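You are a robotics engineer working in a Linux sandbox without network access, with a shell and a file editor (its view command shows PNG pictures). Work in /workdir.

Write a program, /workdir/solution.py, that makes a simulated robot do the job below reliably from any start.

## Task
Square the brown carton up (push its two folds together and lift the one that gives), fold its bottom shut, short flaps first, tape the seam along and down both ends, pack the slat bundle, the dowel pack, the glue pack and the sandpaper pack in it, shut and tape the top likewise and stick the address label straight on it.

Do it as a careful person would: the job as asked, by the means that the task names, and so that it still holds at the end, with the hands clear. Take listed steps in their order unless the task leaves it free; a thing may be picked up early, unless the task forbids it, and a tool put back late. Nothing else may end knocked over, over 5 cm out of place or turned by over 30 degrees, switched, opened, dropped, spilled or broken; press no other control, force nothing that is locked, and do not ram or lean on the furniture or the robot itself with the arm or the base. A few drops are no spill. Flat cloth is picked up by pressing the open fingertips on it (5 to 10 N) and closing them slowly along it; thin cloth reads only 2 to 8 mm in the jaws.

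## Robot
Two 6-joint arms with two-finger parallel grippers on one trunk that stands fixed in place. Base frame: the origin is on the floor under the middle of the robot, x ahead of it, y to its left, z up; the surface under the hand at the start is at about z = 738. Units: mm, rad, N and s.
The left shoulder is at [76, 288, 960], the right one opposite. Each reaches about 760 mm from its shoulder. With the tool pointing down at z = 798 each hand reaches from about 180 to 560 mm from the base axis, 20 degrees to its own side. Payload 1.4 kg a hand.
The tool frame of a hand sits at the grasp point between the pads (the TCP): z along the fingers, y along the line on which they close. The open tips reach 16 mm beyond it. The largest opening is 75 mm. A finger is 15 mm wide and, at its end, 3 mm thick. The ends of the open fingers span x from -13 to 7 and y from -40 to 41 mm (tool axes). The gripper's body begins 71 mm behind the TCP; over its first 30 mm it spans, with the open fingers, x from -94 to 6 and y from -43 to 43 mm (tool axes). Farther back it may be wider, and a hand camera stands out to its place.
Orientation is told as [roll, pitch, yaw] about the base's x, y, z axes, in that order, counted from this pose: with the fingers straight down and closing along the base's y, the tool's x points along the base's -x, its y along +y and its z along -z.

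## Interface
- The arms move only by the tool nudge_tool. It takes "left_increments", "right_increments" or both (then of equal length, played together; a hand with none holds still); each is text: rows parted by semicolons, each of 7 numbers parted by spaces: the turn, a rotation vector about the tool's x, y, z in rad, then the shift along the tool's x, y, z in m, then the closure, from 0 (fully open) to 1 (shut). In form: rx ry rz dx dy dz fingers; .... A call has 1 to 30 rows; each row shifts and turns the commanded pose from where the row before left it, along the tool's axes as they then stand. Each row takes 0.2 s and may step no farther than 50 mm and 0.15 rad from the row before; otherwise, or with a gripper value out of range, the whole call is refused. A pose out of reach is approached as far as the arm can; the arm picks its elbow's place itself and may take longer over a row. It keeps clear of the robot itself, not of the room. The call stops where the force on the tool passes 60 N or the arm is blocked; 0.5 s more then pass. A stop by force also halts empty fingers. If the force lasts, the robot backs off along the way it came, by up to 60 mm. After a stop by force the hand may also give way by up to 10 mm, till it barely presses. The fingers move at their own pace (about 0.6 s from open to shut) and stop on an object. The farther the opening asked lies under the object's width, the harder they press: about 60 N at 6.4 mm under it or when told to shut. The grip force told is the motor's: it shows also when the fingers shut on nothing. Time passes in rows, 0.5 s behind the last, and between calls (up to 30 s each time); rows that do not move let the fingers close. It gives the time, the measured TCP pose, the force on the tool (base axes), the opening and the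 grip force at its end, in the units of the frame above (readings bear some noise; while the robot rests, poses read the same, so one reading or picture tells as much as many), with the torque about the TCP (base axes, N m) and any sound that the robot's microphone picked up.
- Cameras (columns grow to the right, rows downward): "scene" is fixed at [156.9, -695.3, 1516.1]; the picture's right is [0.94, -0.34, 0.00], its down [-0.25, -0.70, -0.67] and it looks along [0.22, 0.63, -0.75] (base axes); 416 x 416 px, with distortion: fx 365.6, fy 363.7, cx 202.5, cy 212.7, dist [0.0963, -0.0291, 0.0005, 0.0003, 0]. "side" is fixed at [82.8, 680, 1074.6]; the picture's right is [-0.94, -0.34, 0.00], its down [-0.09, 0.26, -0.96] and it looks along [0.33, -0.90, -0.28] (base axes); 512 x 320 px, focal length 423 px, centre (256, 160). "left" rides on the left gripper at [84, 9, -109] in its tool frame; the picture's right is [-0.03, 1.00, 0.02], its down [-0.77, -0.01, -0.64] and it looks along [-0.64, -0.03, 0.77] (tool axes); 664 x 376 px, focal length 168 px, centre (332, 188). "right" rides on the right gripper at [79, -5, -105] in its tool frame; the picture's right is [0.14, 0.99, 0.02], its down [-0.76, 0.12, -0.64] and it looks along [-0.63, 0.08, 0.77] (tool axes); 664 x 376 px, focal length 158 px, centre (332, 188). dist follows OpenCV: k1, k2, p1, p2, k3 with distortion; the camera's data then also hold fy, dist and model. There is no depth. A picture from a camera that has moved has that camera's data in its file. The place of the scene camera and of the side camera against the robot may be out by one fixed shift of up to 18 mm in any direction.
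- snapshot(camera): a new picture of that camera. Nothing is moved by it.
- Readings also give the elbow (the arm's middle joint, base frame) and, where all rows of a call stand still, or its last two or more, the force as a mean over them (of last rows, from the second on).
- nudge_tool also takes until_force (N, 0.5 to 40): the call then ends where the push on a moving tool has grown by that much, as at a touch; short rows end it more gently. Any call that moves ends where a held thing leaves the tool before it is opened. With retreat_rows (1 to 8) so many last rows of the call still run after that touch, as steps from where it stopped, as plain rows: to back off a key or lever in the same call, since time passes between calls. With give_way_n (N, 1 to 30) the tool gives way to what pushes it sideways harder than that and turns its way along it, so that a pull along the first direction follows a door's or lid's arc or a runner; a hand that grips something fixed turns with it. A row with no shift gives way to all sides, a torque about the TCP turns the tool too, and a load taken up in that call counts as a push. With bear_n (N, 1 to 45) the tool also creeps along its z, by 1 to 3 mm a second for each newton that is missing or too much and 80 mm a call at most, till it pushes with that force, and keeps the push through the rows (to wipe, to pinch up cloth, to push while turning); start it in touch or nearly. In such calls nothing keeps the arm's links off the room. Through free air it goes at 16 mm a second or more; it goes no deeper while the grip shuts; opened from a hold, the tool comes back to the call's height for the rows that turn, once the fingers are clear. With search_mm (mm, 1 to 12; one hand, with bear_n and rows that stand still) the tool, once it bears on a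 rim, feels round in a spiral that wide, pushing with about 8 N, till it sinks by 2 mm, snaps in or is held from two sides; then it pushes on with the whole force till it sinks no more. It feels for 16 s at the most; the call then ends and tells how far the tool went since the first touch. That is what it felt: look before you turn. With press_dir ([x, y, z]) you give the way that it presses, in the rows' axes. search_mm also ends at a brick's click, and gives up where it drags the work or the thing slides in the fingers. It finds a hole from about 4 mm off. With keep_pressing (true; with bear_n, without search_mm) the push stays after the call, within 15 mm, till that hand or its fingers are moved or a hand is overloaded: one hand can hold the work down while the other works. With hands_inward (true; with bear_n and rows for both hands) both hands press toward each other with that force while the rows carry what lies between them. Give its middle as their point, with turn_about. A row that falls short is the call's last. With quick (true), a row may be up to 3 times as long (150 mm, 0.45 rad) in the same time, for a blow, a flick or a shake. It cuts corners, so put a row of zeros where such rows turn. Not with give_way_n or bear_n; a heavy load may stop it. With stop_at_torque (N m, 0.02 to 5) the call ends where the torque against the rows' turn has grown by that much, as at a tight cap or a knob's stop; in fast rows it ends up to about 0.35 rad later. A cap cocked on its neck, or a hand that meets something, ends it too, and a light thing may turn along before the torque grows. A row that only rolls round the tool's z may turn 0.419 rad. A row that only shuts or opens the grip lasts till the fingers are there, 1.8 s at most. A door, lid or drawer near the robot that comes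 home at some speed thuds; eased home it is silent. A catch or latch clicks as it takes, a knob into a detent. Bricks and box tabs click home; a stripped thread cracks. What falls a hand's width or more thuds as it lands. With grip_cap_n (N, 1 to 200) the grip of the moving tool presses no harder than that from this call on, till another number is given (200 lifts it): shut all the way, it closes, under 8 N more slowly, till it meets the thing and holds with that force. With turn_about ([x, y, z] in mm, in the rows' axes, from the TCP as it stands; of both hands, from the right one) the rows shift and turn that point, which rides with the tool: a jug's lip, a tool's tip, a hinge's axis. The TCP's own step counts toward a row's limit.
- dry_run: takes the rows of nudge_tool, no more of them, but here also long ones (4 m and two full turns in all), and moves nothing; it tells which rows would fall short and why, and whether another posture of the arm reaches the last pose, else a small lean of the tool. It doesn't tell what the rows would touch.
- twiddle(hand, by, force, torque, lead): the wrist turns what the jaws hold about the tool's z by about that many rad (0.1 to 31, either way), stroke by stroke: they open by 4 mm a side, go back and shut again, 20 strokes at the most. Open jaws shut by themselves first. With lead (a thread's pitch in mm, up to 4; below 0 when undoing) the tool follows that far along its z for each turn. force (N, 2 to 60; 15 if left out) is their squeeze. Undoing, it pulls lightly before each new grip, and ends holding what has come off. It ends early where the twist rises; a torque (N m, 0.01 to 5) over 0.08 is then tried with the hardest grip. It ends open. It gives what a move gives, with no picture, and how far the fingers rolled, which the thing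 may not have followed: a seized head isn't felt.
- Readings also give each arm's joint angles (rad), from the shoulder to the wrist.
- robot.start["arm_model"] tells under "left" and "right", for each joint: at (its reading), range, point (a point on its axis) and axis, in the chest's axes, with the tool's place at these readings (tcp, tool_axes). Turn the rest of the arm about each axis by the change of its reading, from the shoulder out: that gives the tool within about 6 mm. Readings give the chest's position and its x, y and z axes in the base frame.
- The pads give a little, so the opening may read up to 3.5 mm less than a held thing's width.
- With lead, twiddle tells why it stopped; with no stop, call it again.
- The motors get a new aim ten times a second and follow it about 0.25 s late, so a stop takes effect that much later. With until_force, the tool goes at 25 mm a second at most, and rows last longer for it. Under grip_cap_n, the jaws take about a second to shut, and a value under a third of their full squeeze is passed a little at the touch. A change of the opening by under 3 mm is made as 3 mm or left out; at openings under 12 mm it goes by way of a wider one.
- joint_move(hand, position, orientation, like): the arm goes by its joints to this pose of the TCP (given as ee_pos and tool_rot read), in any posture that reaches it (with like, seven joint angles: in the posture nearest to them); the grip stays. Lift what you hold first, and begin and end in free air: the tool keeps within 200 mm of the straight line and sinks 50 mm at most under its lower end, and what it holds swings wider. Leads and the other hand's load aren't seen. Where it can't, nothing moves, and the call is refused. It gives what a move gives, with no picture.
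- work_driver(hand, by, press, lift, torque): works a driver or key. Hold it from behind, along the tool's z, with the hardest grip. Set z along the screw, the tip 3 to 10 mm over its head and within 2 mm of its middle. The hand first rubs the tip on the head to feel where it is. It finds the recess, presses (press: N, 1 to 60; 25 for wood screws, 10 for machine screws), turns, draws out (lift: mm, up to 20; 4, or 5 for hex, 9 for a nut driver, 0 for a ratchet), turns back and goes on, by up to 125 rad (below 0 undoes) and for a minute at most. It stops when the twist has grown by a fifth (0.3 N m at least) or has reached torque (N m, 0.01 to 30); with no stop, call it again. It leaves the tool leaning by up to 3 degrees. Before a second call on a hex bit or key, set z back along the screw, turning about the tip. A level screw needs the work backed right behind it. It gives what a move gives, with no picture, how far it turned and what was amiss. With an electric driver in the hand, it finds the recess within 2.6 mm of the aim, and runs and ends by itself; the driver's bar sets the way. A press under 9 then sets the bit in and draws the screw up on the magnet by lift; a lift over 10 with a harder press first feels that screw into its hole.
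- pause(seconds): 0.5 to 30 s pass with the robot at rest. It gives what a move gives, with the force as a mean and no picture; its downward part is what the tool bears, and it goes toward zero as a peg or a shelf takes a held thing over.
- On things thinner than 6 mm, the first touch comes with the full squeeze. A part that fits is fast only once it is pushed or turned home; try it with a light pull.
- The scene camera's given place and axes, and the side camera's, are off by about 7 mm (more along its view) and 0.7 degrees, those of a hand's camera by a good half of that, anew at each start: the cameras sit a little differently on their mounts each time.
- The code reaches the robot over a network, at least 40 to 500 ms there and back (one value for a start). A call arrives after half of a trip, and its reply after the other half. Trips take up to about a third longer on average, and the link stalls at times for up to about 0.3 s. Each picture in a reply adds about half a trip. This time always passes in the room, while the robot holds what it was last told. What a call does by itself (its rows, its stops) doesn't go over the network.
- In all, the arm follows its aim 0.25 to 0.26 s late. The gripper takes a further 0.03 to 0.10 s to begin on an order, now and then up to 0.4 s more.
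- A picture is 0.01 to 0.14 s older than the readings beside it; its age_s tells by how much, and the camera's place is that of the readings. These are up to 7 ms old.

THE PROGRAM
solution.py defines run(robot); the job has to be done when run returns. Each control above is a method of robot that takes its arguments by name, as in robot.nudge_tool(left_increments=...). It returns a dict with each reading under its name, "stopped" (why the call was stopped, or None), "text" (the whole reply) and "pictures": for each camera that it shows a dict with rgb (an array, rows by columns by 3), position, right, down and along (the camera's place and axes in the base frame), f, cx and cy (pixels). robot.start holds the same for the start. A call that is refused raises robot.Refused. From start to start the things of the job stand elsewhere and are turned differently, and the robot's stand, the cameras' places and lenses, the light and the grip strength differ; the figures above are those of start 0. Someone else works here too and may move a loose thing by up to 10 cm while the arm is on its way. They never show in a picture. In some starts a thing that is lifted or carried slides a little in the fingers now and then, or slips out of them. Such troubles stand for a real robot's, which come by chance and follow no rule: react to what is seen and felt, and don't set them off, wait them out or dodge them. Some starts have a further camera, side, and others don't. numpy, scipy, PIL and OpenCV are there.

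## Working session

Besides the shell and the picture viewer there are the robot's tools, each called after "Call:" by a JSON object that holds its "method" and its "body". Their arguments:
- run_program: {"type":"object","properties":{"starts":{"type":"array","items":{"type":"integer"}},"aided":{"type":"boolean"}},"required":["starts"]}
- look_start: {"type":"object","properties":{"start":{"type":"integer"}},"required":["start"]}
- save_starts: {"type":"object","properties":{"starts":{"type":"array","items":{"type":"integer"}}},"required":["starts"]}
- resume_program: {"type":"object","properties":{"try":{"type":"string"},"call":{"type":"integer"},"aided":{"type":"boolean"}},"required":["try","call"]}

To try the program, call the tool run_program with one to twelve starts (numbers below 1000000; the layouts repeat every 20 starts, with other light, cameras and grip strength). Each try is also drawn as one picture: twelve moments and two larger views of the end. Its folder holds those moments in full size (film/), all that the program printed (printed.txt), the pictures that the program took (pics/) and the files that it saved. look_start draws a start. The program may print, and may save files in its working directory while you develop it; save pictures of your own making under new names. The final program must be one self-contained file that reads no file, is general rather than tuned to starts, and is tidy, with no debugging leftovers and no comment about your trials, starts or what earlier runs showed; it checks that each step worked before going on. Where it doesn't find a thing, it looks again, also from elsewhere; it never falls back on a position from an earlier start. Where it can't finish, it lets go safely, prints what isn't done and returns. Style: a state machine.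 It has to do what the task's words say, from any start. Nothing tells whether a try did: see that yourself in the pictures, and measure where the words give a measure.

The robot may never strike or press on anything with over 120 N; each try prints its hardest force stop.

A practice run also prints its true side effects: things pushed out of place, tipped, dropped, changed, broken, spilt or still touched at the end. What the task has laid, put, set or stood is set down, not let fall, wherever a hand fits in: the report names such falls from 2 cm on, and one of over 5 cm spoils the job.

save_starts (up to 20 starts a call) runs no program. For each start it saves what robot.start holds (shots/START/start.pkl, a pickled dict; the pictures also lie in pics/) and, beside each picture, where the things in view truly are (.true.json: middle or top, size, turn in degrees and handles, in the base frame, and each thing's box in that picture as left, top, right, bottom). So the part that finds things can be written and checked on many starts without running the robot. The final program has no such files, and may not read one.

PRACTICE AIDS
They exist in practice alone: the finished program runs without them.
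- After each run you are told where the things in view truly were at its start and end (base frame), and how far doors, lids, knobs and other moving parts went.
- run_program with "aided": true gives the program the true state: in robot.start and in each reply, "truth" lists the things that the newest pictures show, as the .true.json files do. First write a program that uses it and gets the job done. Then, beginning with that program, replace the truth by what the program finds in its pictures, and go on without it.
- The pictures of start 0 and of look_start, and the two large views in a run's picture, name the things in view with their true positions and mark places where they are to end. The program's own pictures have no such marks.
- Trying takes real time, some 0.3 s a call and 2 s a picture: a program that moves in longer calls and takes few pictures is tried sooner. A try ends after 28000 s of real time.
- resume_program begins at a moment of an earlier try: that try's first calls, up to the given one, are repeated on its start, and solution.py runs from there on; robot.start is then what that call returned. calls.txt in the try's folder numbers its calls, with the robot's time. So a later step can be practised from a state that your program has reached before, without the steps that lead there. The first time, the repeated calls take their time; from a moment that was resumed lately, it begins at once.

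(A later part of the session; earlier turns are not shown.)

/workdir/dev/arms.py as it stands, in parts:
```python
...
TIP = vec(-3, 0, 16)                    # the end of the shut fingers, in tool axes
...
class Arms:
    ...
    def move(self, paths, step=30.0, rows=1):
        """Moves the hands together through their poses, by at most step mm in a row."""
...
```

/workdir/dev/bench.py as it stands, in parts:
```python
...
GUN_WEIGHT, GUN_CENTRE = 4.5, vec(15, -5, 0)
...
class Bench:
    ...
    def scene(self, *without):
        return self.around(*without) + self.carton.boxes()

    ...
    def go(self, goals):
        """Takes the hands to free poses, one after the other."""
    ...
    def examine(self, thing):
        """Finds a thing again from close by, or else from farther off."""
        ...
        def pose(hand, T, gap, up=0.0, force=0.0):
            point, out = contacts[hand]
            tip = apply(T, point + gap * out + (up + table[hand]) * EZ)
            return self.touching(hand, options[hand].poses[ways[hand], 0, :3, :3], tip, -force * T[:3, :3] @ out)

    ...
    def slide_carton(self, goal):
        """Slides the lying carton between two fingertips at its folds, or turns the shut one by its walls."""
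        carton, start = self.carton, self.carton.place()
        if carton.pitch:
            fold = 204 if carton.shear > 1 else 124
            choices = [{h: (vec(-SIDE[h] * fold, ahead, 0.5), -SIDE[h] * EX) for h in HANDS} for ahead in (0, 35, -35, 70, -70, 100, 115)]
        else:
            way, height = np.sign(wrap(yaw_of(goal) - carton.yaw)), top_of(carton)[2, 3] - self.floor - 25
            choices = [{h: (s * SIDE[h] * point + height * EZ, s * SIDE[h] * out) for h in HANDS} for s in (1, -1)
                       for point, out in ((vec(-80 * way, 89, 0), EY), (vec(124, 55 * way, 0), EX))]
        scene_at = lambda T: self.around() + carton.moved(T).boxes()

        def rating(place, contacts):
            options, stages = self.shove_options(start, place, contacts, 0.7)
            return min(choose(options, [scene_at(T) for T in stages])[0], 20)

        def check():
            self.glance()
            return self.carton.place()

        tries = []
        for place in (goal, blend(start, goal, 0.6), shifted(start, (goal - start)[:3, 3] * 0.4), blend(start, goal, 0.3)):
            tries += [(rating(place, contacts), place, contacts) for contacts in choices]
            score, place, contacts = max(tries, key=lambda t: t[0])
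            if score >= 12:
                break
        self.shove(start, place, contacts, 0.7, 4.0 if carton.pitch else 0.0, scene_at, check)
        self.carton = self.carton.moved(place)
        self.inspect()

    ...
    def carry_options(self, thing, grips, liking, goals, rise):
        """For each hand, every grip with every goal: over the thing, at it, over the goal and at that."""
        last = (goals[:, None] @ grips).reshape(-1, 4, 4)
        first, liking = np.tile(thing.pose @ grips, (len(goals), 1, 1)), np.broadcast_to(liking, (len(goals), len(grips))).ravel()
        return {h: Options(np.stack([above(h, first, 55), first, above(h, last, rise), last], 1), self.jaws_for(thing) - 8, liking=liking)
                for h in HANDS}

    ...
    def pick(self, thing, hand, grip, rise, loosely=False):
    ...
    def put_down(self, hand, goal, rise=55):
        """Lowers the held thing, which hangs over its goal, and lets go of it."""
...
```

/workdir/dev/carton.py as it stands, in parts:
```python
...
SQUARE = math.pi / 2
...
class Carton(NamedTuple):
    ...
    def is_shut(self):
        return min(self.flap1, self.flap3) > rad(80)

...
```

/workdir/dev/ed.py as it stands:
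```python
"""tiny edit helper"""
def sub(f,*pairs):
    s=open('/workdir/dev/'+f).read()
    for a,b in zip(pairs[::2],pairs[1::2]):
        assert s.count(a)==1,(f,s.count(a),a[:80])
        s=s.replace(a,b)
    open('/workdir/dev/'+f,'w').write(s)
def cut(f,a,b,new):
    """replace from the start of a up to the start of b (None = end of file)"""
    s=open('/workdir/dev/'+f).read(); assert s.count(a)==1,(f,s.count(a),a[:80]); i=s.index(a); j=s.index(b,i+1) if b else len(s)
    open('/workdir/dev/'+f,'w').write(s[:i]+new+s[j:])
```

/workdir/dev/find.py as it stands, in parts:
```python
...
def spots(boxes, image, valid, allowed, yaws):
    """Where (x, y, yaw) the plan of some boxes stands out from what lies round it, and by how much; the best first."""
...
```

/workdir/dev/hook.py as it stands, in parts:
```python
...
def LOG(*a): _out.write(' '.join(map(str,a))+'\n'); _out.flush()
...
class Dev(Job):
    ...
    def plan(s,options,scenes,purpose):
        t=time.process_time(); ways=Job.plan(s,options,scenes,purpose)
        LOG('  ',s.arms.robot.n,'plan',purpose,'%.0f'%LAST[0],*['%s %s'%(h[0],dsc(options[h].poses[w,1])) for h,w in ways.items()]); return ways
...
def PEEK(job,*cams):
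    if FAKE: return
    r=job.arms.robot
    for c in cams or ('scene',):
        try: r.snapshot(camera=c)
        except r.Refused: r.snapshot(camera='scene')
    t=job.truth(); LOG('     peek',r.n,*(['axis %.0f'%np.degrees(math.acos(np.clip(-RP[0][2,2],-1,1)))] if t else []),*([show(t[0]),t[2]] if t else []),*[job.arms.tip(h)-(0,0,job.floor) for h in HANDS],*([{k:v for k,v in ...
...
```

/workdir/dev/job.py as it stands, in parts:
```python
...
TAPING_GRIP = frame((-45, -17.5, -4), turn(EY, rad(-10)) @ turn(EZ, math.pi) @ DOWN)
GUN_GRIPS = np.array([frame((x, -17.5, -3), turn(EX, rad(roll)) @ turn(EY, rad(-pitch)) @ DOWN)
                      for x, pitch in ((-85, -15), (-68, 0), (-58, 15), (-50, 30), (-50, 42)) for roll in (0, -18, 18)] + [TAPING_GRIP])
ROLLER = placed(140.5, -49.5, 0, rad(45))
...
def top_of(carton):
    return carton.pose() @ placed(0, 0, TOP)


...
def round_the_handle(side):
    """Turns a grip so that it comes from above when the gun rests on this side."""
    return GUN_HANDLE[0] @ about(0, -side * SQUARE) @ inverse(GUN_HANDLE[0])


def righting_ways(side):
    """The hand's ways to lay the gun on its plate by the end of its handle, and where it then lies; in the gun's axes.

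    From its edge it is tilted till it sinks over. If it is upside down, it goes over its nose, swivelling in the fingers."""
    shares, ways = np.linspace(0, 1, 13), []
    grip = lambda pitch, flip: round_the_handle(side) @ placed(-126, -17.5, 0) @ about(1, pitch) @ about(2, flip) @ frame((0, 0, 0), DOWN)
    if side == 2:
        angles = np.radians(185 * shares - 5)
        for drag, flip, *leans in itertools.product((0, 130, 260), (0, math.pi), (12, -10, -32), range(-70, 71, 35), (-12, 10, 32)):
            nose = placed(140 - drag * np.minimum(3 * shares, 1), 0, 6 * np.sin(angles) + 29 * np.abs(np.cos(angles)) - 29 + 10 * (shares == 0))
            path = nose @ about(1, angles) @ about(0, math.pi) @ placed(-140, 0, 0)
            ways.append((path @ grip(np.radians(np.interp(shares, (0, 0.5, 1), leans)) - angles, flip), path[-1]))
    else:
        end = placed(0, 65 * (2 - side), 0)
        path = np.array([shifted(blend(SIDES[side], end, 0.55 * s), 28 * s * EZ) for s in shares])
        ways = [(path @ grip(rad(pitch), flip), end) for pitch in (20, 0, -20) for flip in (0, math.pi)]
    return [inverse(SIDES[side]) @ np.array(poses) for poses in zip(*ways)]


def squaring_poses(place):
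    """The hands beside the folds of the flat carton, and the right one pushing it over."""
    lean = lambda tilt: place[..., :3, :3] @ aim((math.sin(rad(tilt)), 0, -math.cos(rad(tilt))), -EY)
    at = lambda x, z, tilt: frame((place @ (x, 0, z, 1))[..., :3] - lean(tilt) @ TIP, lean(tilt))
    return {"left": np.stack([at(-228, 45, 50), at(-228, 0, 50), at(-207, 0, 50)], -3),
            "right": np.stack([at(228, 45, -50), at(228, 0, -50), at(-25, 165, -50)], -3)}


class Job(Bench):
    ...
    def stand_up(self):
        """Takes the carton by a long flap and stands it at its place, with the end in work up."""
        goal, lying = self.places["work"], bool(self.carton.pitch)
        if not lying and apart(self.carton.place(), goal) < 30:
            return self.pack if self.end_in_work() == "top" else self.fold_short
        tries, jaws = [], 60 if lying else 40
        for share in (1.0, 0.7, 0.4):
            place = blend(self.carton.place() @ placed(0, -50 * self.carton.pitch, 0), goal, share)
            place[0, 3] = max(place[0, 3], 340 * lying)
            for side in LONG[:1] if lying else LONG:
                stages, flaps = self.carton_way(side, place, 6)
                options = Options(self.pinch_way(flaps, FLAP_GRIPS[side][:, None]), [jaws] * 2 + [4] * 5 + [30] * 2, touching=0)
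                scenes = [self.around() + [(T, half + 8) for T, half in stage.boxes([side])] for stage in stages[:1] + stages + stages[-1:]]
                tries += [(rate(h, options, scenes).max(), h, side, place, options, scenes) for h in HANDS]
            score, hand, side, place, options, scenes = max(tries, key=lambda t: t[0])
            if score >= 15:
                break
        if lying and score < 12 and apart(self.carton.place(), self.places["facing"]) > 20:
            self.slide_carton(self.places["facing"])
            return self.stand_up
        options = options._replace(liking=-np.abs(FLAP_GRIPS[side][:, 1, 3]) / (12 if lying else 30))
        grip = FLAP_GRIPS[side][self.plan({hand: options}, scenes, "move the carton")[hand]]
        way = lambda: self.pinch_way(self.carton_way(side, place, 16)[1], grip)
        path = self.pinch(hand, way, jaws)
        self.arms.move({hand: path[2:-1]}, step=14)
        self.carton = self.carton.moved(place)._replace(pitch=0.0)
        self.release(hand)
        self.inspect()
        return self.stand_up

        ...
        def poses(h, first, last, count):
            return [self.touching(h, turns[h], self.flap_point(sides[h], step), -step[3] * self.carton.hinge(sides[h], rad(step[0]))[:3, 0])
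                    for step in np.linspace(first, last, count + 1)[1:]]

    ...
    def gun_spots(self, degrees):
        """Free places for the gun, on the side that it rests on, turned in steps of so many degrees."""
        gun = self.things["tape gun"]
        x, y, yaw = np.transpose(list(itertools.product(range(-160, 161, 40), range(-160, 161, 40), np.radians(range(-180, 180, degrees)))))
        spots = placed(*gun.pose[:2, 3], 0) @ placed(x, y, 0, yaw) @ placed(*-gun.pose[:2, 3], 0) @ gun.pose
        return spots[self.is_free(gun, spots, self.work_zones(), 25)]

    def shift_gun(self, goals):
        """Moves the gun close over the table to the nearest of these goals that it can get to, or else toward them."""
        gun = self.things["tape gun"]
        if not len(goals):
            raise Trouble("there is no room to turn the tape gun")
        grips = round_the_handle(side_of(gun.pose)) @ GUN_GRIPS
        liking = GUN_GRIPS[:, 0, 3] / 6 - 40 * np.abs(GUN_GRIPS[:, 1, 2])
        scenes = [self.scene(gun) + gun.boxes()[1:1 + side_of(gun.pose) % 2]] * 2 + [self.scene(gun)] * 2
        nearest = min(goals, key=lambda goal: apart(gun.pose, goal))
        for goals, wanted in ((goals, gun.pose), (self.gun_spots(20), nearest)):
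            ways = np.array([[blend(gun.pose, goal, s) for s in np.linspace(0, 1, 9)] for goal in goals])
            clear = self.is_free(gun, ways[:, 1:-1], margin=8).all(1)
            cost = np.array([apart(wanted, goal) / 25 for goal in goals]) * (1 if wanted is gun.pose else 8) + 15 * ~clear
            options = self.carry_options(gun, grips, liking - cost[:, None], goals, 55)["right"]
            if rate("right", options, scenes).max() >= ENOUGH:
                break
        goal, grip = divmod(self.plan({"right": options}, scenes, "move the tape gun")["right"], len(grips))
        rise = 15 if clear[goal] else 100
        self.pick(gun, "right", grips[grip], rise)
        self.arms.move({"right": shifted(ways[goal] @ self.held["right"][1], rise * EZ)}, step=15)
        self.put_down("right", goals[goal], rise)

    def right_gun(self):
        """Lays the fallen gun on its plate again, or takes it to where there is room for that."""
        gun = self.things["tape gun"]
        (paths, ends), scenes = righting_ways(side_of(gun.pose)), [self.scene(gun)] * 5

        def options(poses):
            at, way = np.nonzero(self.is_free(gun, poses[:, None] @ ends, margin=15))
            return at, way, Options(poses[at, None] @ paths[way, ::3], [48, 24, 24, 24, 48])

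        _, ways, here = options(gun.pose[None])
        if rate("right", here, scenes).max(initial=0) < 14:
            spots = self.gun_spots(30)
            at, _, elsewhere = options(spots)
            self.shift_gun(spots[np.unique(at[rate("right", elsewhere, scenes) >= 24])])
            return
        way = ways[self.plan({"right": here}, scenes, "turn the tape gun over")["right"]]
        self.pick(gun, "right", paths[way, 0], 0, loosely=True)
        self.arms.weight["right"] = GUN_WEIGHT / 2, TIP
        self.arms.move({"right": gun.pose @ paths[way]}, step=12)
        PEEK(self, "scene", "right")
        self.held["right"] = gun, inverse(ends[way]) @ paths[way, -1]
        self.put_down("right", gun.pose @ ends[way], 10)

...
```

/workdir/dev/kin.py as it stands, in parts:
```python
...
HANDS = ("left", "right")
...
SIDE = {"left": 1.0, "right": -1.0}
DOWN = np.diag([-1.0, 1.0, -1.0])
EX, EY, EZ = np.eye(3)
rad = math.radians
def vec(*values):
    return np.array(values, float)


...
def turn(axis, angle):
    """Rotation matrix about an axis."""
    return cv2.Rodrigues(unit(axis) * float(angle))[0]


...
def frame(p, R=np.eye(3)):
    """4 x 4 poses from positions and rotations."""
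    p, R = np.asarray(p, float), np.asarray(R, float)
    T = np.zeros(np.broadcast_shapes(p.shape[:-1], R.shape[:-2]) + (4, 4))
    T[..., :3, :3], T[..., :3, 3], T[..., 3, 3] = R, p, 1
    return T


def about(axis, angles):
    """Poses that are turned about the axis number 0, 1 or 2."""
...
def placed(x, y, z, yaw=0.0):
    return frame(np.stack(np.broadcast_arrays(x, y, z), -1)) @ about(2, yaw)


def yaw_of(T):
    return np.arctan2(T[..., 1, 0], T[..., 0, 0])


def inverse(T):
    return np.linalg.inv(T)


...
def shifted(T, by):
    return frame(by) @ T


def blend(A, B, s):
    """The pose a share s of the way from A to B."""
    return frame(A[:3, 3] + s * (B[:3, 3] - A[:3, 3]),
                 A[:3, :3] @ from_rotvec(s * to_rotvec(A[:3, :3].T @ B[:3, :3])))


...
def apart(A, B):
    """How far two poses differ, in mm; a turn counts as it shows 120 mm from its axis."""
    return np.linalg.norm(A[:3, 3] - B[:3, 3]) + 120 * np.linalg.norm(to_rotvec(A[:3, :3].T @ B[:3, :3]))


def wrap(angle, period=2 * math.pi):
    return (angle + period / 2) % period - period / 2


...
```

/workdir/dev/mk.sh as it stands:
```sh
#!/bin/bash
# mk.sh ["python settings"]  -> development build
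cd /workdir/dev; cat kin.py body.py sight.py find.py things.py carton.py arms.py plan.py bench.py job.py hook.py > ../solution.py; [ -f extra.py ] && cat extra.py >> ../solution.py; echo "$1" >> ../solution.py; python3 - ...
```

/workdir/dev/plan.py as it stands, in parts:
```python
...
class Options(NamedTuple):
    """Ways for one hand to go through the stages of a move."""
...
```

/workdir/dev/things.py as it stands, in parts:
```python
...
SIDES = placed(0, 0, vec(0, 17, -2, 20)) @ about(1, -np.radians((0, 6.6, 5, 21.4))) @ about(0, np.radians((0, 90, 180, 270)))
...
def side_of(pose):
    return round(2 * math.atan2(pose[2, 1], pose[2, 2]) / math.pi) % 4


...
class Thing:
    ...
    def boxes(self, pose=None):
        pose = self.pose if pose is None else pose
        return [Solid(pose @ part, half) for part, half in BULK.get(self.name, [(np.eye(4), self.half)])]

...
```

View /workdir/runs/074_start118/film.png

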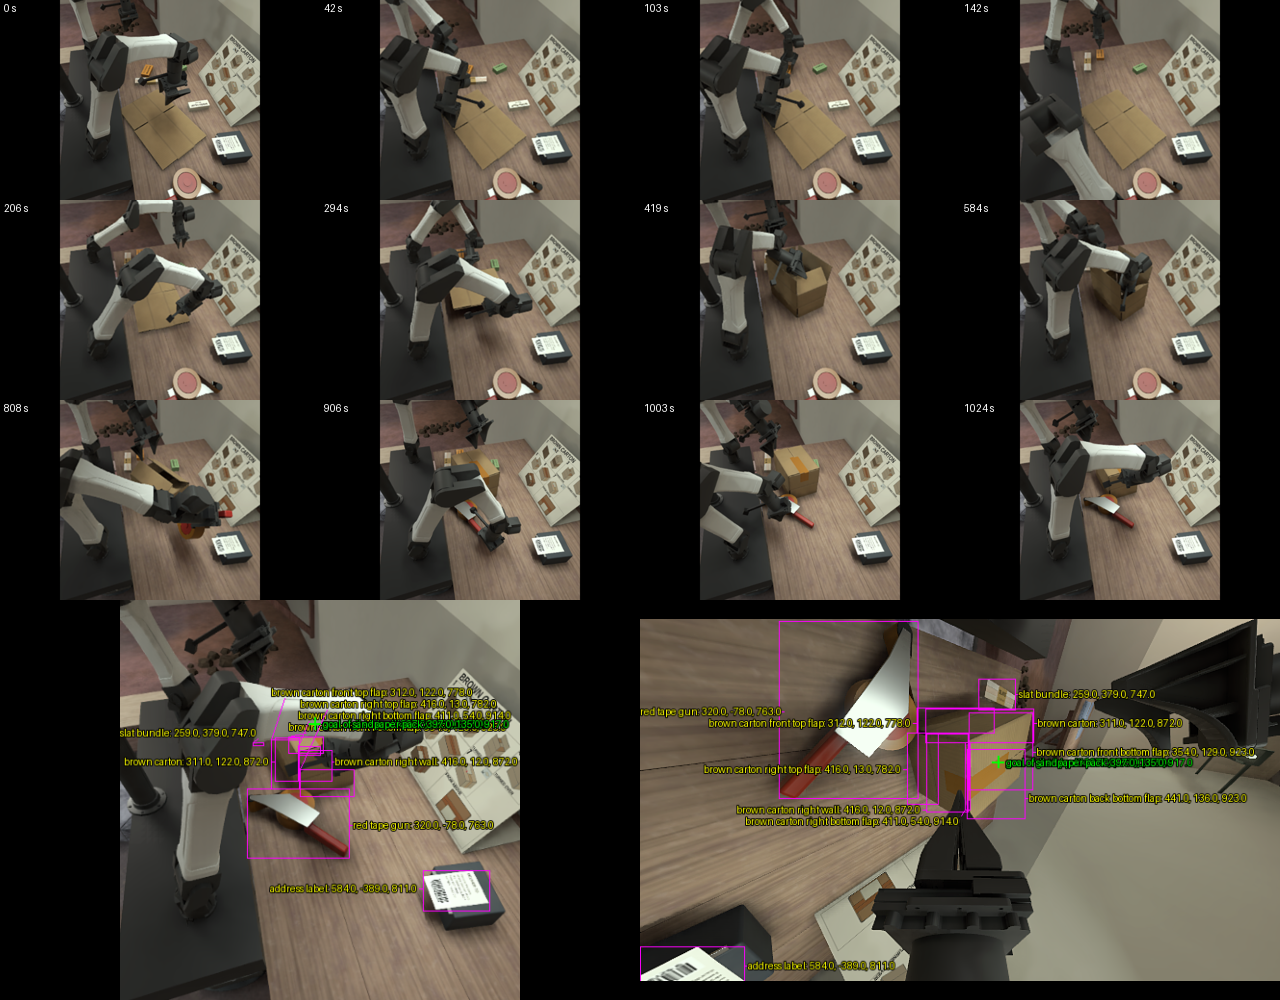

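```bash
cd /workdir/dev && python3 - <<'E'
from ed import *
cut('job.py','def righting_ways(side):','def squaring_poses','''def righting_ways(side):
    """The hand's ways to lay the gun on its plate by the end of its handle, and where it then lies; in the gun's axes.

    From its edge it is tilted till it sinks over. If it is upside down, it swivels in the fingers till it hangs, and is laid down the other way."""
    steps, ways = np.arange(13), []
    course = lambda *values: np.interp(steps, (0, 5, 7, 12), values)
    grip = lambda pitch, flip: round_the_handle(side) @ placed(-126, -17.5, 0) @ about(1, pitch) @ about(2, flip) @ frame((0, 0, 0), DOWN)
    if side == 2:
        angles = np.radians(course(-5, 80, 100, 180))
        heights = 12 * np.sin(angles) + 29 * np.abs(np.cos(angles)) - 29 + 10 * (steps == 0) + 18 * (np.abs(steps - 6) < 2)
        for drag, flip, first, top, last in itertools.product((0, 130, 260), (0, math.pi), (12, -10, -32), range(-70, 71, 20), (-12, 10, 32)):
            path = placed(140 - course(0, drag, drag, drag - 50), 0, heights) @ about(1, angles) @ about(0, math.pi) @ placed(-140, 0, 0)
            ways.append((path @ grip(np.radians(course(first, top - 20, top + 20, last)) - angles, flip), path[-1]))
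    else:
        end = placed(0, 65 * (2 - side), 0)
        path = np.array([shifted(blend(SIDES[side], end, 0.55 * s), 28 * s * EZ) for s in steps / 12])
        ways = [(path @ grip(rad(pitch), flip), end) for pitch in (20, 0, -20) for flip in (0, math.pi)]
    return [inverse(SIDES[side]) @ np.array(poses) for poses in zip(*ways)]


''')
sub('job.py','''[self.scene(gun)] * 5

        def options(poses):''','''[self.scene(gun)] * 6

        def options(poses):''',
'''Options(poses[at, None] @ paths[way, ::3], [48, 24, 24, 24, 48])''','''Options(poses[at, None] @ paths[:, (0, 3, 5, 7, 9, 12)][way], [48] + [24] * 4 + [48])''',
'''        self.arms.move({"right": gun.pose @ paths[way]}, step=12)
        PEEK(self, "scene", "right")
''','''        self.arms.move({"right": gun.pose @ paths[way, :5]}, step=12)
        PEEK(self, "scene", "right")
        self.arms.weight["right"] = GUN_WEIGHT / (1 + side_of(gun.pose) % 2), TIP
        self.arms.move({"right": gun.pose @ paths[way, 5:8]}, step=12)
        PEEK(self, "scene", "right")
        self.arms.weight["right"] = GUN_WEIGHT / 2, TIP
        self.arms.move({"right": gun.pose @ paths[way, 8:]}, step=12)
        PEEK(self, "scene", "right")
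''',
'''GUN_GRIPS = np.array([frame((x, -17.5, -3), turn(EX, rad(roll)) @ turn(EY, rad(-pitch)) @ DOWN)
                      for x, pitch in ((-85, -15), (-68, 0), (-58, 15), (-50, 30), (-50, 42)) for roll in (0, -18, 18)] + [TAPING_GRIP])''',
'''GUN_GRIPS = np.array([frame((x, -17.5, -3), turn(EX, rad(roll)) @ turn(EY, rad(-pitch)) @ turn(EZ, flip) @ DOWN)
                      for x, pitch in ((-115, -48), (-100, -32), (-85, -15), (-68, 0), (-66, 15), (-66, 30), (-66, 42))
                      for roll in (0, -18, 18) for flip in (0, math.pi)] + [TAPING_GRIP])''',
'''        grips = round_the_handle(side_of(gun.pose)) @ GUN_GRIPS
        liking = GUN_GRIPS[:, 0, 3] / 6 - 40 * np.abs(GUN_GRIPS[:, 1, 2])
        scenes = [self.scene(gun) + gun.boxes()[1:1 + side_of(gun.pose) % 2]] * 2 + [self.scene(gun)] * 2
''','''        side = side_of(gun.pose)
        grips = GUN_GRIPS[:-1] if side else GUN_GRIPS
        grips, liking = round_the_handle(side) @ grips, grips[:, 0, 3] / 4 - 40 * np.abs(grips[:, 1, 2])
        scenes = [self.scene(gun) + gun.boxes()[1:1 + side % 2]] * 2 + [self.scene(gun)] * 2
''',
'''        tries, jaws = [], 60 if lying else 40
''','''        if self.carton.is_shut():
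            self.slide_carton(goal)
            return self.stand_up
        tries, jaws = [], 60 if lying else 40
''')
sub('bench.py','''            way, height = np.sign(wrap(yaw_of(goal) - carton.yaw)), top_of(carton)[2, 3] - self.floor - 25
            choices = [{h: (s * SIDE[h] * point + height * EZ, s * SIDE[h] * out) for h in HANDS} for s in (1, -1)
                       for point, out in ((vec(-80 * way, 89, 0), EY), (vec(124, 55 * way, 0), EX))]
''','''            shift, turned, height = (inverse(start) @ goal)[:3, 3], wrap(yaw_of(goal) - carton.yaw), top_of(carton)[2, 3] - self.floor - 25
            walls = [(vec(-80 * np.sign(turned), 89, 0), EY), (vec(124, 55 * np.sign(turned), 0), EX)]
            if np.abs(shift).max() > 150 * abs(turned):
                out = np.eye(3)[np.abs(shift).argmax()]
                walls, goal, height = [(out * (124, 89, 0), out)], start @ frame(out * shift), min(height, 110)
            choices = [{h: (s * SIDE[h] * point + height * EZ, s * SIDE[h] * out) for h in HANDS} for s in (1, -1) for point, out in walls]
''','''or turns the shut one by its walls."""''','''or turns or pushes the shut one by its walls."""''')
E
sed -n '/def apart/,/^$/p;/^def blend/,/^$/p' kin.py; ./mk.sh "";  timeout 550 python3 g4.py 073_start118:422 'range(24)' | cut -c1-170
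```

```text
def blend(A, B, s):
    """The pose a share s of the way from A to B."""
    return frame(A[:3, 3] + s * (B[:3, 3] - A[:3, 3]),
                 A[:3, :3] @ from_rotvec(s * to_rotvec(A[:3, :3].T @ B[:3, :3])))

def apart(A, B):
    """How far two poses differ, in mm; a turn counts as it shows 120 mm from its axis."""
    return np.linalg.norm(A[:3, 3] - B[:3, 3]) + 120 * np.linalg.norm(to_rotvec(A[:3, :3].T @ B[:3, :3]))

1 2 (257 -289 y14) > recover 1s ['3'] TROUBLE 2 ready_gun there is no room to move the tape gun 3 right_gun>shift_gun>plan>plan lim0
2 3 (321 -453 y112) > 3(321 -493 y142) 0(361 -442 y142) tape 2s ['75', '26'] lim0
3 1 (273 -475 y107) > 1(313 -475 y107) 0(251 -494 y107) tape 2s ['82', '27'] lim0
0 2 (414 -297 y15) > 2(374 -377 y75) 2(374 -377 y105) 0(355 -310 y-75) 0(355 -350 y-75) tape 7s ['201', '78', '26', '83'] lim0
4 2 (272 -341 y-44) > 2(352 -501 y76) 0(369 -433 y-104) tape 3s ['41', '26'] lim0
5 2 (327 -541 y-41) > 2(327 -381 y-131) 0(281 -433 y49) tape 3s ['40', '25'] lim0
6 3 (395 -436 y-47) > 3(475 -476 y-47) 0(428 -521 y-47) 0(428 -521 y-97) tape 2s ['55', '27', '80'] lim0
7 1 (311 -452 y133) > 1(351 -452 y133) 0(303 -496 y133) tape 1s ['84', '27'] lim0
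8 2 (368 -426 y-140) > 2(368 -386 y-140) 0(315 -431 y40) tape 3s ['73', '26'] lim0
9 2 (482 -229 y-168) > 2(442 -269 y-138) 0(293 -403 y42) tape 2s ['66', '24'] lim0
10 3 (508 -485 y117) > recover 1s ['6'] TROUBLE 2 ready_gun there is no room to move the tape gun 6 right_gun>shift_gun>plan>plan lim0
11 1 (285 -380 y36) > 1(365 -420 y66) 0(305 -394 y66) tape 2s ['42', '26'] lim0
12 2 (298 -434 y-96) > 2(338 -354 y-126) 0(298 -411 y54) tape 3s ['78', '26'] lim0
13 2 (416 -559 y146) > 2(416 -519 y116) 0(329 -339 y-64) tape 3s ['47', '26'] lim0
14 3 (474 -430 y72) > 3(314 -550 y162) 0(334 -488 y162) tape 2s ['59', '25'] lim1
15 1 (262 -354 y-126) > 1(342 -234 y-156) 0(369 -293 y-156) tape 2s ['75', '27'] lim0
16 2 (344 -336 y-170) > 2(344 -376 y-140) 0(290 -421 y40) tape 3s ['71', '26'] lim0
17 2 (349 -483 y-41) > 2(349 -483 y79) 0(362 -414 y-101) tape 3s ['29', '26'] lim0
18 3 (358 -302 y-78) > 3(438 -422 y-78) 0(374 -435 y-78) tape 2s ['58', '26'] lim0
20 2 (326 -394 y-134) > 0(277 -444 y46) tape 1s ['26'] lim0
19 1 (461 -366 y-67) > 1(341 -486 y-67) 0(401 -461 y-67) 0(401 -461 y-87) tape 3s ['68', '26', '81'] lim0
22 3 (349 -488 y-146) > 3(389 -448 y-116) 0(331 -420 y-116) tape 1s ['56', '26'] lim0
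21 2 (364 -520 y163) > 2(364 -520 y103) 0(349 -451 y-77) 0(349 -451 y-87) tape 5s ['67', '27', '81'] lim0
23 1 (437 -329 y-132) > 1(397 -209 y-162) 0(418 -271 y-162) 0(378 -271 y-162) tape 3s ['73', '27', '87'] lim0
```

```bash
cd /workdir/dev && ./mk.sh "RESUME=('/workdir/runs/073_start118',422,None,455); STOP=('tape',0); TROUBLES=2"
```

```text
(no output)
```

Call:
{"method": "resume_program", "body": {"try": "073_start118", "call": 455, "aided": true}}

```text
start 118: the program ran to its end; ended at 874 s after 20 calls; force stops 0; side effects: none; picture: runs/075_start118/film.png
truly, at the start (base frame, mm): brown carton middle [313.0, -82.0, 738.0], turned -69.0 degrees; slat bundle middle [371.0, 151.0, 747.0], turned -11.0 degrees; brown carton inside top [271.0, -98.0, 824.0], turned -69.0 degrees; dowel pack middle [588.0, 211.0, 752.0], turned 19.0 degrees; glue pack middle [579.0, -119.0, 753.0], turned 175.0 degrees; sandpaper pack middle [370.0, 251.0, 748.0], turned -121.0 degrees; address label middle [584.0, -389.0, 811.0], turned -97.0 degrees; brown carton back wall middle [375.0, -240.0, 747.0], turned to 178.0 degrees (shut 90.0, open 0.0); brown carton back top flap middle [462.0, -206.0, 747.0], turned to 0.0 degrees (shut 90.0, open 0.0); brown carton back bottom flap middle [288.0, -274.0, 747.0], turned to 0.0 degrees (shut 90.0, open 0.0); brown carton left wall middle [300.0, -49.0, 744.0], turned to 2.0 degrees (shut 90.0, open 0.0); brown carton front top flap middle [400.0, -48.0, 738.0], turned to 0.0 degrees (shut 90.0, open 0.0); brown carton front bottom flap middle [226.0, -116.0, 738.0], turned to 0.0 degrees (shut 90.0, open 0.0); brown carton left top flap middle [384.0, -16.0, 744.0], turned to 0.0 degrees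 (shut 90.0, open 0.0); brown carton right bottom flap middle [304.0, -305.0, 741.0], turned to -0.0 degrees (shut 90.0, open 0.0); brown carton left bottom flap middle [216.0, -82.0, 744.0], turned to 0.0 degrees (shut 90.0, open 0.0)
truly, at the end (base frame, mm): brown carton middle [298.0, -56.0, 872.0], turned -63.0 degrees; slat bundle middle [259.0, 379.0, 747.0], turned 80.0 degrees; brown carton inside top [376.0, -17.0, 917.0], turned -63.0 degrees; dowel pack middle [567.0, 255.0, 752.0], turned 80.0 degrees; glue pack middle [223.0, -642.0, 753.0], turned 100.0 degrees; sandpaper pack middle [360.0, 440.0, 748.0], turned -100.0 degrees; address label middle [584.0, -389.0, 811.0], turned -97.0 degrees; brown carton left bottom flap middle [341.0, 50.0, 917.0], turned to 93.1 degrees (shut 90.0, open 0.0); brown carton back bottom flap middle [418.0, -4.0, 923.0], turned to 90.4 degrees (shut 90.0, open 0.0); brown carton left wall middle [323.0, 89.0, 872.0], turned to 87.7 degrees (shut 90.0, open 0.0); brown carton back wall middle [457.0, 16.0, 872.0], turned to 92.3 degrees (shut 90.0, open 0.0); red tape gun middle [299.0, -501.0, 765.0], turned 18.0 degrees; brown carton front bottom flap middle [337.0, -37.0, 923.0], turned to 90.3 degrees (shut 90.0, open 0.0); brown carton right bottom flap middle [414.0, -90.0, 914.0], turned to 97.3 degrees (shut 90.0, open 0.0); brown carton left top flap middle [324.0, 88.0, 782.0], turned to 1.2 degrees (shut 90.0, open 0.0); brown carton back top flap middle [456.0, 15.0, 778.0], turned to 0.9 degrees (shut 90.0, open 0.0)
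truly, parts that move: brown carton back wall turns from 90 (shut) to 0 (open) degrees: 178 at the start, 92.3 to 178 on the way, 92.3 at the end; brown carton back top flap turns from 90 (shut) to 0 (open) degrees: 0 at the start, 0 to 0.9 on the way, 0.9 at the end; brown carton back bottom flap turns from 90 (shut) to 0 (open) degrees: 0 at the start, 0 to 90.4 on the way, 90.4 at the end; brown carton left wall turns from 90 (shut) to 0 (open) degrees: 2 at the start, 2 to 87.7 on the way, 87.7 at the end; brown carton front top flap turns from 90 (shut) to 0 (open) degrees: 0 at the start, 0 to 0 on the way, 0 at the end; brown carton front bottom flap turns from 90 (shut) to 0 (open) degrees: 0 at the start, 0 to 90.3 on the way, 90.3 at the end; brown carton left top flap turns from 90 (shut) to 0 (open) degrees: 0 at the start, 0 to 1.2 on the way, 1.2 at the end; brown carton right bottom flap turns from 90 (shut) to 0 (open) degrees: -0 at the start, -0 to 97.3 on the way, 97.3 at the end
```

```bash
cd /workdir/runs/075_start118 && cut -c1-190 out.txt | head; sed -n '454,457p' calls.txt | cut -c1-200; sed -n '454,457p' ../073_start118/calls.txt | cut -c1-200;  sed -n '468,470p' ../074_start118/calls.txt | cut -c1-120; grep -n 'tape gun' ../073_start118/out.txt | head -3
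```

```text
== recover call 455 t 0 cpu 1
   469 inspect C(378 -20 y-64 p0 s3|96 74 89 89) q0.46 !! true C(378 -20 y-63 p0 s2|97 90 93 90) 
== ready_gun call 469 t 863 cpu 2
   475 see tape  2 True (299 -503 y18) d7 err [-0 -2 -0] fit 0.77/0.80
== tape call 475 t 874 cpu 3
STOP tape
454 836.9 s nudge_tool
455 843.8 s nudge_tool
456 845.3 s nudge_tool
457 846.9 s nudge_tool
454 836.9 s nudge_tool
455 842.5 s nudge_tool
456 842.5 s snapshot
457 844.1 s nudge_tool
468 860.4 s nudge_tool
469 860.5 s snapshot
470 867.1 s nudge_tool
137:   407 plan move the tape gun 73 r az7 tilt30 cam[-9 -1 -5]
174:TROUBLE 483 recover the tape gun isn't found 18 examine
181:TROUBLE 511 recover the tape gun isn't found 18 examine
```

```bash
cd /workdir/dev && cat > extra.py <<'E'
def x_upset(s):
    gun=s.things['tape gun']; s.work_zones=lambda:[(s.places["work"] @ about(2, yaw), vec(180, 125, 0)) for yaw in (0, SQUARE)]
    k=s.visits['x_upset']
    if k>3: return None
    s.examine(gun)
    if gun.home is None: gun.home=gun.pose
    if k==1:
        s.check_on=lambda *a:None
        try:
            gun.pose=gun.pose@round_the_handle(2); gun.pose=placed(*gun.pose[:3,3],yaw_of(gun.pose))@placed(0,0,12)@SIDES[2]
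            for _ in range(4):
                if side_of(gun.pose): s.right_gun()
            gun.pose=placed(*gun.pose[:2,3],s.floor+29,yaw_of(gun.pose))
        finally: del s.check_on
    else:
        side=(3,1)[k%2]; spots=s.gun_spots(20); grips=np.array([round_the_handle(0.45*(2-side))@g for g in GUN_GRIPS[18:20]]+[round_the_handle(0.4*(2-side))@g for g in GUN_GRIPS[12:14]])
        goals=spots@placed(0,0,22)@SIDES[side]; o=s.carry_options(gun,grips,-np.array([apart(gun.pose,g) for g in spots])[:,None]/20,goals,55)['right']
        goal,grip=divmod(s.plan({'right':o},[s.scene(gun)]*4,'upset')['right'],len(grips))
        s.pick(gun,'right',grips[grip],100); s.go({'right':shifted(goals[goal]@s.held['right'][1],70*EZ)}); s.put_down('right',goals[goal]@inverse(SIDES[side])@placed(0,0,-14)@SIDES[side]); gun.pose=spots[goal]
    PEEK(s,'scene','right'); del s.work_zones
    return s.x_right
def x_right(s):
    gun=s.things['tape gun']; s.examine(gun); t=s.arms.robot.fresh.get('red tape gun'); LOG('   side',side_of(gun.pose),'true tilt',t and t['tilt'])
    if not side_of(gun.pose): return s.x_upset
    s.work_zones=lambda:[(s.places["work"] @ about(2, yaw), vec(180, 125, 0)) for yaw in (0, SQUARE)]
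    try: s.right_gun()
    finally: del s.work_zones
    return s.x_right
Dev.x_upset=x_upset; Dev.x_right=x_right; Dev.square=property(lambda s:s.x_upset)
_dump=dump
def dump(job): job.__dict__.pop('work_zones',None); return _dump(job)
E
./mk.sh "TROUBLES=3"; python3 fake.py 18 6 15 3; grep -h -E 'plan (upset|turn the tape|move the tape)' /tmp/fake/{18,6,15,3}/out.txt | cut -c1-60 | tr '\n' ';'
```

```text
18 == x_upset call 123 t 0 cpu 12 lim 2 DONE
6 == x_upset call 131 t 0 cpu 16 lim 0 DONE
15 == x_upset call 122 t 0 cpu 11 lim 0 DONE
3 == x_upset call 135 t 0 cpu 17 lim 2 DONE
   68 plan move the tape gun 51 r az7 tilt20 cam[9 1 3];   80 plan turn the tape gun over 26 r az37 tilt23 cam[-7 -6;   97 plan upset 39 r az152 tilt39 cam[-7 -7 2];   111 plan upset 48 r az-37 tilt39 cam[4 9 -2];   67 plan move the tape gun 229 r az-172 tilt27 cam[-9 -1 5;   77 plan move the tape gun 75 r az88 tilt5 cam[0 10 1];   88 plan turn the tape gun over 27 r az-62 tilt35 cam[-4 7;   105 plan upset 38 r az52 tilt39 cam[-6 8 2];   119 plan upset 52 r az-137 tilt39 cam[-8 5 2];   68 plan move the tape gun 78 r az33 tilt5 cam[8 5 1];   79 plan turn the tape gun over 27 r az-87 tilt35 cam[-0 8;   96 plan upset 37 r az28 tilt39 cam[-2 10 2];   110 plan upset 50 r az-137 tilt40 cam[-7 7 0];   68 plan move the tape gun 225 r az149 tilt27 cam[-8 5 5];   78 plan move the tape gun 69 r az-111 tilt5 cam[-4 -9 1];   89 plan turn the tape gun over 27 r az39 tilt35 cam[-6 -5;   107 plan upset 36 r az129 tilt40 cam[8 6 -0];   122 plan upset 48 r az-31 tilt40 cam[-5 -9 0];
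```

Call:
{"method": "run_program", "body": {"starts": [118,6,15], "aided": true}}

```text
start 118: the program ran to its end; ended at 466 s after 194 calls; force stops 0; side effects: none; picture: runs/076_start118/film.png
truly, at the start (base frame, mm): brown carton middle [313.0, -82.0, 738.0], turned -69.0 degrees; slat bundle middle [371.0, 151.0, 747.0], turned -11.0 degrees; brown carton inside top [271.0, -98.0, 824.0], turned -69.0 degrees; dowel pack middle [588.0, 211.0, 752.0], turned 19.0 degrees; glue pack middle [579.0, -119.0, 753.0], turned 175.0 degrees; sandpaper pack middle [370.0, 251.0, 748.0], turned -121.0 degrees; address label middle [584.0, -389.0, 811.0], turned -97.0 degrees; brown carton back wall middle [375.0, -240.0, 747.0], turned to 178.0 degrees (shut 90.0, open 0.0); brown carton back top flap middle [462.0, -206.0, 747.0], turned to 0.0 degrees (shut 90.0, open 0.0); brown carton back bottom flap middle [288.0, -274.0, 747.0], turned to 0.0 degrees (shut 90.0, open 0.0); brown carton left wall middle [300.0, -49.0, 744.0], turned to 2.0 degrees (shut 90.0, open 0.0); brown carton front top flap middle [400.0, -48.0, 738.0], turned to 0.0 degrees (shut 90.0, open 0.0); brown carton front bottom flap middle [226.0, -116.0, 738.0], turned to 0.0 degrees (shut 90.0, open 0.0); brown carton left top flap middle [384.0, -16.0, 744.0], turned to 0.0 degrees (shut 90.0, open 0.0); brown carton right bottom flap middle [304.0, -305.0, 741.0], turned to -0.0 degrees (shut 90.0, open 0.0); brown carton left bottom flap middle [216.0, -82.0, 744.0], turned to 0.0 degrees (shut 90.0, open 0.0)
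truly, at the end (base frame, mm): brown carton middle [227.0, 266.0, 738.0], turned -69.0 degrees; slat bundle middle [219.0, 455.0, 747.0], turned 44.0 degrees; brown carton inside top [186.0, 249.0, 824.0], turned -69.0 degrees; dowel pack middle [461.0, 416.0, 752.0], turned 100.0 degrees; glue pack middle [233.0, -657.0, 753.0], turned 92.0 degrees; sandpaper pack middle [360.0, 462.0, 748.0], turned -106.0 degrees; address label middle [584.0, -389.0, 811.0], turned -97.0 degrees; brown carton back bottom flap middle [202.0, 73.0, 747.0], turned to 0.0 degrees (shut 90.0, open 0.0); brown carton front bottom flap middle [140.0, 232.0, 738.0], turned to -0.0 degrees (shut 90.0, open 0.0); red tape gun middle [353.0, -137.0, 765.0], turned 95.0 degrees; brown carton left bottom flap middle [131.0, 266.0, 744.0], turned to 0.0 degrees (shut 90.0, open 0.0); brown carton back wall middle [289.0, 107.0, 747.0], turned to 178.0 degrees (shut 90.0, open 0.0); brown carton left wall middle [214.0, 298.0, 744.0], turned to 2.0 degrees (shut 90.0, open 0.0); label feeder middle [609.0, -393.0, 773.0], turned -97.0 degrees; carton leaflet middle [788.0, -72.0, 868.0], turned -91.0 degrees; brown carton back top flap middle [376.0, 141.0, 747.0], turned to 0.1 degrees (shut 90.0, open 0.0)
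truly, parts that move: brown carton back wall turns from 90 (shut) to 0 (open) degrees: 178 at the start, 178 to 178 on the way, 178 at the end; brown carton back top flap turns from 90 (shut) to 0 (open) degrees: 0 at the start, 0 to 0.1 on the way, 0.1 at the end; brown carton back bottom flap turns from 90 (shut) to 0 (open) degrees: 0 at the start, 0 to 0 on the way, 0 at the end; brown carton left wall turns from 90 (shut) to 0 (open) degrees: 2 at the start, 2 to 2 on the way, 2 at the end; brown carton front top flap turns from 90 (shut) to 0 (open) degrees: 0 at the start, 0 to 0 on the way, 0 at the end; brown carton front bottom flap turns from 90 (shut) to 0 (open) degrees: 0 at the start, 0 to 0 on the way, -0 at the end; brown carton left top flap turns from 90 (shut) to 0 (open) degrees: 0 at the start, 0 to 0 on the way, 0 at the end; brown carton right bottom flap turns from 90 (shut) to 0 (open) degrees: -0 at the start, -0 to -0 on the way, 0 at the end
x right: the tape gun isn't found
recover: the carton isn't found
recover: the carton isn't found
recover: the carton isn't found

start 6: the program ran to its end; ended at 389 s after 185 calls; force stops 0; side effects: none; picture: runs/076_start6/film.png
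truly, at the start (base frame, mm): brown carton middle [379.0, 44.0, 732.0], turned -64.0 degrees; slat bundle middle [357.0, 212.0, 742.0], turned 23.0 degrees; brown carton inside top [339.0, 24.0, 819.0], turned -64.0 degrees; dowel pack middle [404.0, 449.0, 747.0], turned 153.0 degrees; glue pack middle [506.0, 299.0, 748.0], turned -84.0 degrees; sandpaper pack middle [604.0, 135.0, 743.0], turned 83.0 degrees; address label middle [661.0, -267.0, 805.0], turned -80.0 degrees; brown carton front bottom flap middle [295.0, 3.0, 732.0], turned to 0.0 degrees (shut 90.0, open 0.0); brown carton left bottom flap middle [283.0, 36.0, 739.0], turned to 0.0 degrees (shut 90.0, open 0.0); brown carton back bottom flap middle [368.0, -150.0, 742.0], turned to 0.0 degrees (shut 90.0, open 0.0); brown carton left wall middle [364.0, 75.0, 739.0], turned to 2.0 degrees (shut 90.0, open 0.0); brown carton left top flap middle [445.0, 114.0, 739.0], turned to 0.0 degrees (shut 90.0, open 0.0); brown carton back wall middle [453.0, -110.0, 742.0], turned to 178.0 degrees (shut 90.0, open 0.0); brown carton front top flap middle [464.0, 84.0, 732.0], turned to 0.0 degrees (shut 90.0, open 0.0); brown carton back top flap middle [537.0, -69.0, 742.0], turned to 0.0 degrees (shut 90.0, open 0.0); red tape gun middle [412.0, -320.0, 759.0], turned 8.0 degrees
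truly, at the end (base frame, mm): brown carton middle [375.0, 317.0, 732.0], turned -101.0 degrees; slat bundle middle [282.0, 519.0, 742.0], turned 20.0 degrees; brown carton inside top [331.0, 326.0, 819.0], turned -101.0 degrees; dowel pack middle [443.0, 559.0, 747.0], turned -80.0 degrees; glue pack middle [560.0, 281.0, 748.0], turned -80.0 degrees; sandpaper pack middle [554.0, 426.0, 743.0], turned 104.0 degrees; address label middle [661.0, -267.0, 805.0], turned -80.0 degrees; red tape gun middle [233.0, -113.0, 759.0], turned 108.0 degrees; brown carton right wall middle [334.0, 116.0, 735.0], turned to 2.0 degrees (shut 90.0, open 0.0); brown carton right top flap middle [423.0, 99.0, 735.0], turned to 0.0 degrees (shut 90.0, open 0.0); brown carton back wall middle [341.0, 151.0, 742.0], turned to 178.0 degrees (shut 90.0, open 0.0); brown carton right bottom flap middle [246.0, 134.0, 735.0], turned to 0.0 degrees (shut 90.0, open 0.0); brown carton back top flap middle [433.0, 132.0, 742.0], turned to 0.0 degrees (shut 90.0, open 0.0); brown carton back bottom flap middle [249.0, 169.0, 742.0], turned to 0.0 degrees (shut 90.0, open 0.0); brown carton left top flap middle [470.0, 334.0, 739.0], turned to 0.0 degrees (shut 90.0, open 0.0); brown carton front top flap middle [467.0, 299.0, 732.0], turned to 0.0 degrees (shut 90.0, open 0.0)
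truly, parts that move: brown carton front bottom flap turns from 90 (shut) to 0 (open) degrees: 0 at the start, 0 to 0 on the way, 0 at the end; brown carton left bottom flap turns from 90 (shut) to 0 (open) degrees: 0 at the start, 0 to 0 on the way, 0 at the end; brown carton back bottom flap turns from 90 (shut) to 0 (open) degrees: 0 at the start, 0 to 0 on the way, 0 at the end; brown carton left wall turns from 90 (shut) to 0 (open) degrees: 2 at the start, 2 to 2 on the way, 2 at the end; brown carton left top flap turns from 90 (shut) to 0 (open) degrees: 0 at the start, 0 to 0 on the way, 0 at the end; brown carton back wall turns from 90 (shut) to 0 (open) degrees: 178 at the start, 178 to 178 on the way, 178 at the end; brown carton front top flap turns from 90 (shut) to 0 (open) degrees: 0 at the start, 0 to 0 on the way, 0 at the end; brown carton back top flap turns from 90 (shut) to 0 (open) degrees: 0 at the start, 0 to 0 on the way, 0 at the end
x upset: the tape gun isn't in the hand
x upset: there is no room to upset

start 15: the program ran to its end; ended at 407 s after 175 calls; force stops 0; side effects: none; picture: runs/076_start15/film.png
truly, at the start (base frame, mm): brown carton middle [359.0, -124.0, 743.0], turned -95.0 degrees; slat bundle middle [432.0, 63.0, 753.0], turned 157.0 degrees; brown carton inside top [314.0, -120.0, 829.0], turned -95.0 degrees; dowel pack middle [409.0, 261.0, 758.0], turned -146.0 degrees; glue pack middle [562.0, 162.0, 759.0], turned -159.0 degrees; sandpaper pack middle [557.0, -165.0, 754.0], turned 106.0 degrees; address label middle [516.0, -497.0, 816.0], turned -103.0 degrees; brown carton back wall middle [343.0, -293.0, 753.0], turned to 178.0 degrees (shut 90.0, open 0.0); brown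 carton back bottom flap middle [249.0, -285.0, 753.0], turned to 0.0 degrees (shut 90.0, open 0.0); brown carton back top flap middle [436.0, -302.0, 753.0], turned to 0.0 degrees (shut 90.0, open 0.0); brown carton front bottom flap middle [265.0, -116.0, 743.0], turned to 0.0 degrees (shut 90.0, open 0.0); brown carton left wall middle [362.0, -89.0, 750.0], turned to 2.0 degrees (shut 90.0, open 0.0); brown carton left bottom flap middle [272.0, -81.0, 750.0], turned to 0.0 degrees (shut 90.0, open 0.0); brown carton front top flap middle [452.0, -133.0, 743.0], turned to 0.0 degrees (shut 90.0, open 0.0); brown carton left top flap middle [451.0, -97.0, 750.0], turned to 0.0 degrees (shut 90.0, open 0.0); red tape gun middle [297.0, -519.0, 770.0], turned 33.0 degrees
truly, at the end (base frame, mm): brown carton middle [398.0, 205.0, 743.0], turned -109.0 degrees; slat bundle middle [363.0, 382.0, 753.0], turned 180.0 degrees; brown carton inside top [356.0, 219.0, 829.0], turned -109.0 degrees; dowel pack middle [580.0, 183.0, 758.0], turned -82.0 degrees; glue pack middle [568.0, 333.0, 759.0], turned -103.0 degrees; sandpaper pack middle [562.0, -335.0, 754.0], turned 81.0 degrees; address label middle [516.0, -497.0, 816.0], turned -103.0 degrees; red tape gun middle [271.0, -232.0, 770.0], turned 93.0 degrees; brown carton right top flap middle [416.0, -18.0, 746.0], turned to -0.0 degrees (shut 90.0, open 0.0); brown carton back wall middle [342.0, 44.0, 753.0], turned to 178.0 degrees (shut 90.0, open 0.0); brown carton back bottom flap middle [254.0, 75.0, 753.0], turned to 0.0 degrees (shut 90.0, open 0.0); brown carton back top flap middle [431.0, 13.0, 753.0], turned to 0.0 degrees (shut 90.0, open 0.0); brown carton right bottom flap middle [246.0, 40.0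, 746.0], turned to -0.0 degrees (shut 90.0, open 0.0); brown carton front bottom flap middle [309.0, 235.0, 743.0], turned to 0.0 degrees (shut 90.0, open 0.0); brown carton left wall middle [409.0, 238.0, 750.0], turned to 2.0 degrees (shut 90.0, open 0.0); brown carton left bottom flap middle [324.0, 267.0, 750.0], turned to 0.0 degrees (shut 90.0, open 0.0)
truly, parts that move: brown carton back wall turns from 90 (shut) to 0 (open) degrees: 178 at the start, 178 to 178 on the way, 178 at the end; brown carton back bottom flap turns from 90 (shut) to 0 (open) degrees: 0 at the start, 0 to 0 on the way, 0 at the end; brown carton back top flap turns from 90 (shut) to 0 (open) degrees: 0 at the start, 0 to 0 on the way, 0 at the end; brown carton front bottom flap turns from 90 (shut) to 0 (open) degrees: 0 at the start, 0 to 0 on the way, 0 at the end; brown carton left wall turns from 90 (shut) to 0 (open) degrees: 2 at the start, 2 to 2 on the way, 2 at the end; brown carton left bottom flap turns from 90 (shut) to 0 (open) degrees: 0 at the start, 0 to 0 on the way, 0 at the end; brown carton front top flap turns from 90 (shut) to 0 (open) degrees: 0 at the start, 0 to 0 on the way, 0 at the end; brown carton left top flap turns from 90 (shut) to 0 (open) degrees: 0 at the start, 0 to 0 on the way, 0 at the end
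x upset: the tape gun isn't in the hand
x upset: there is no room to upset
```

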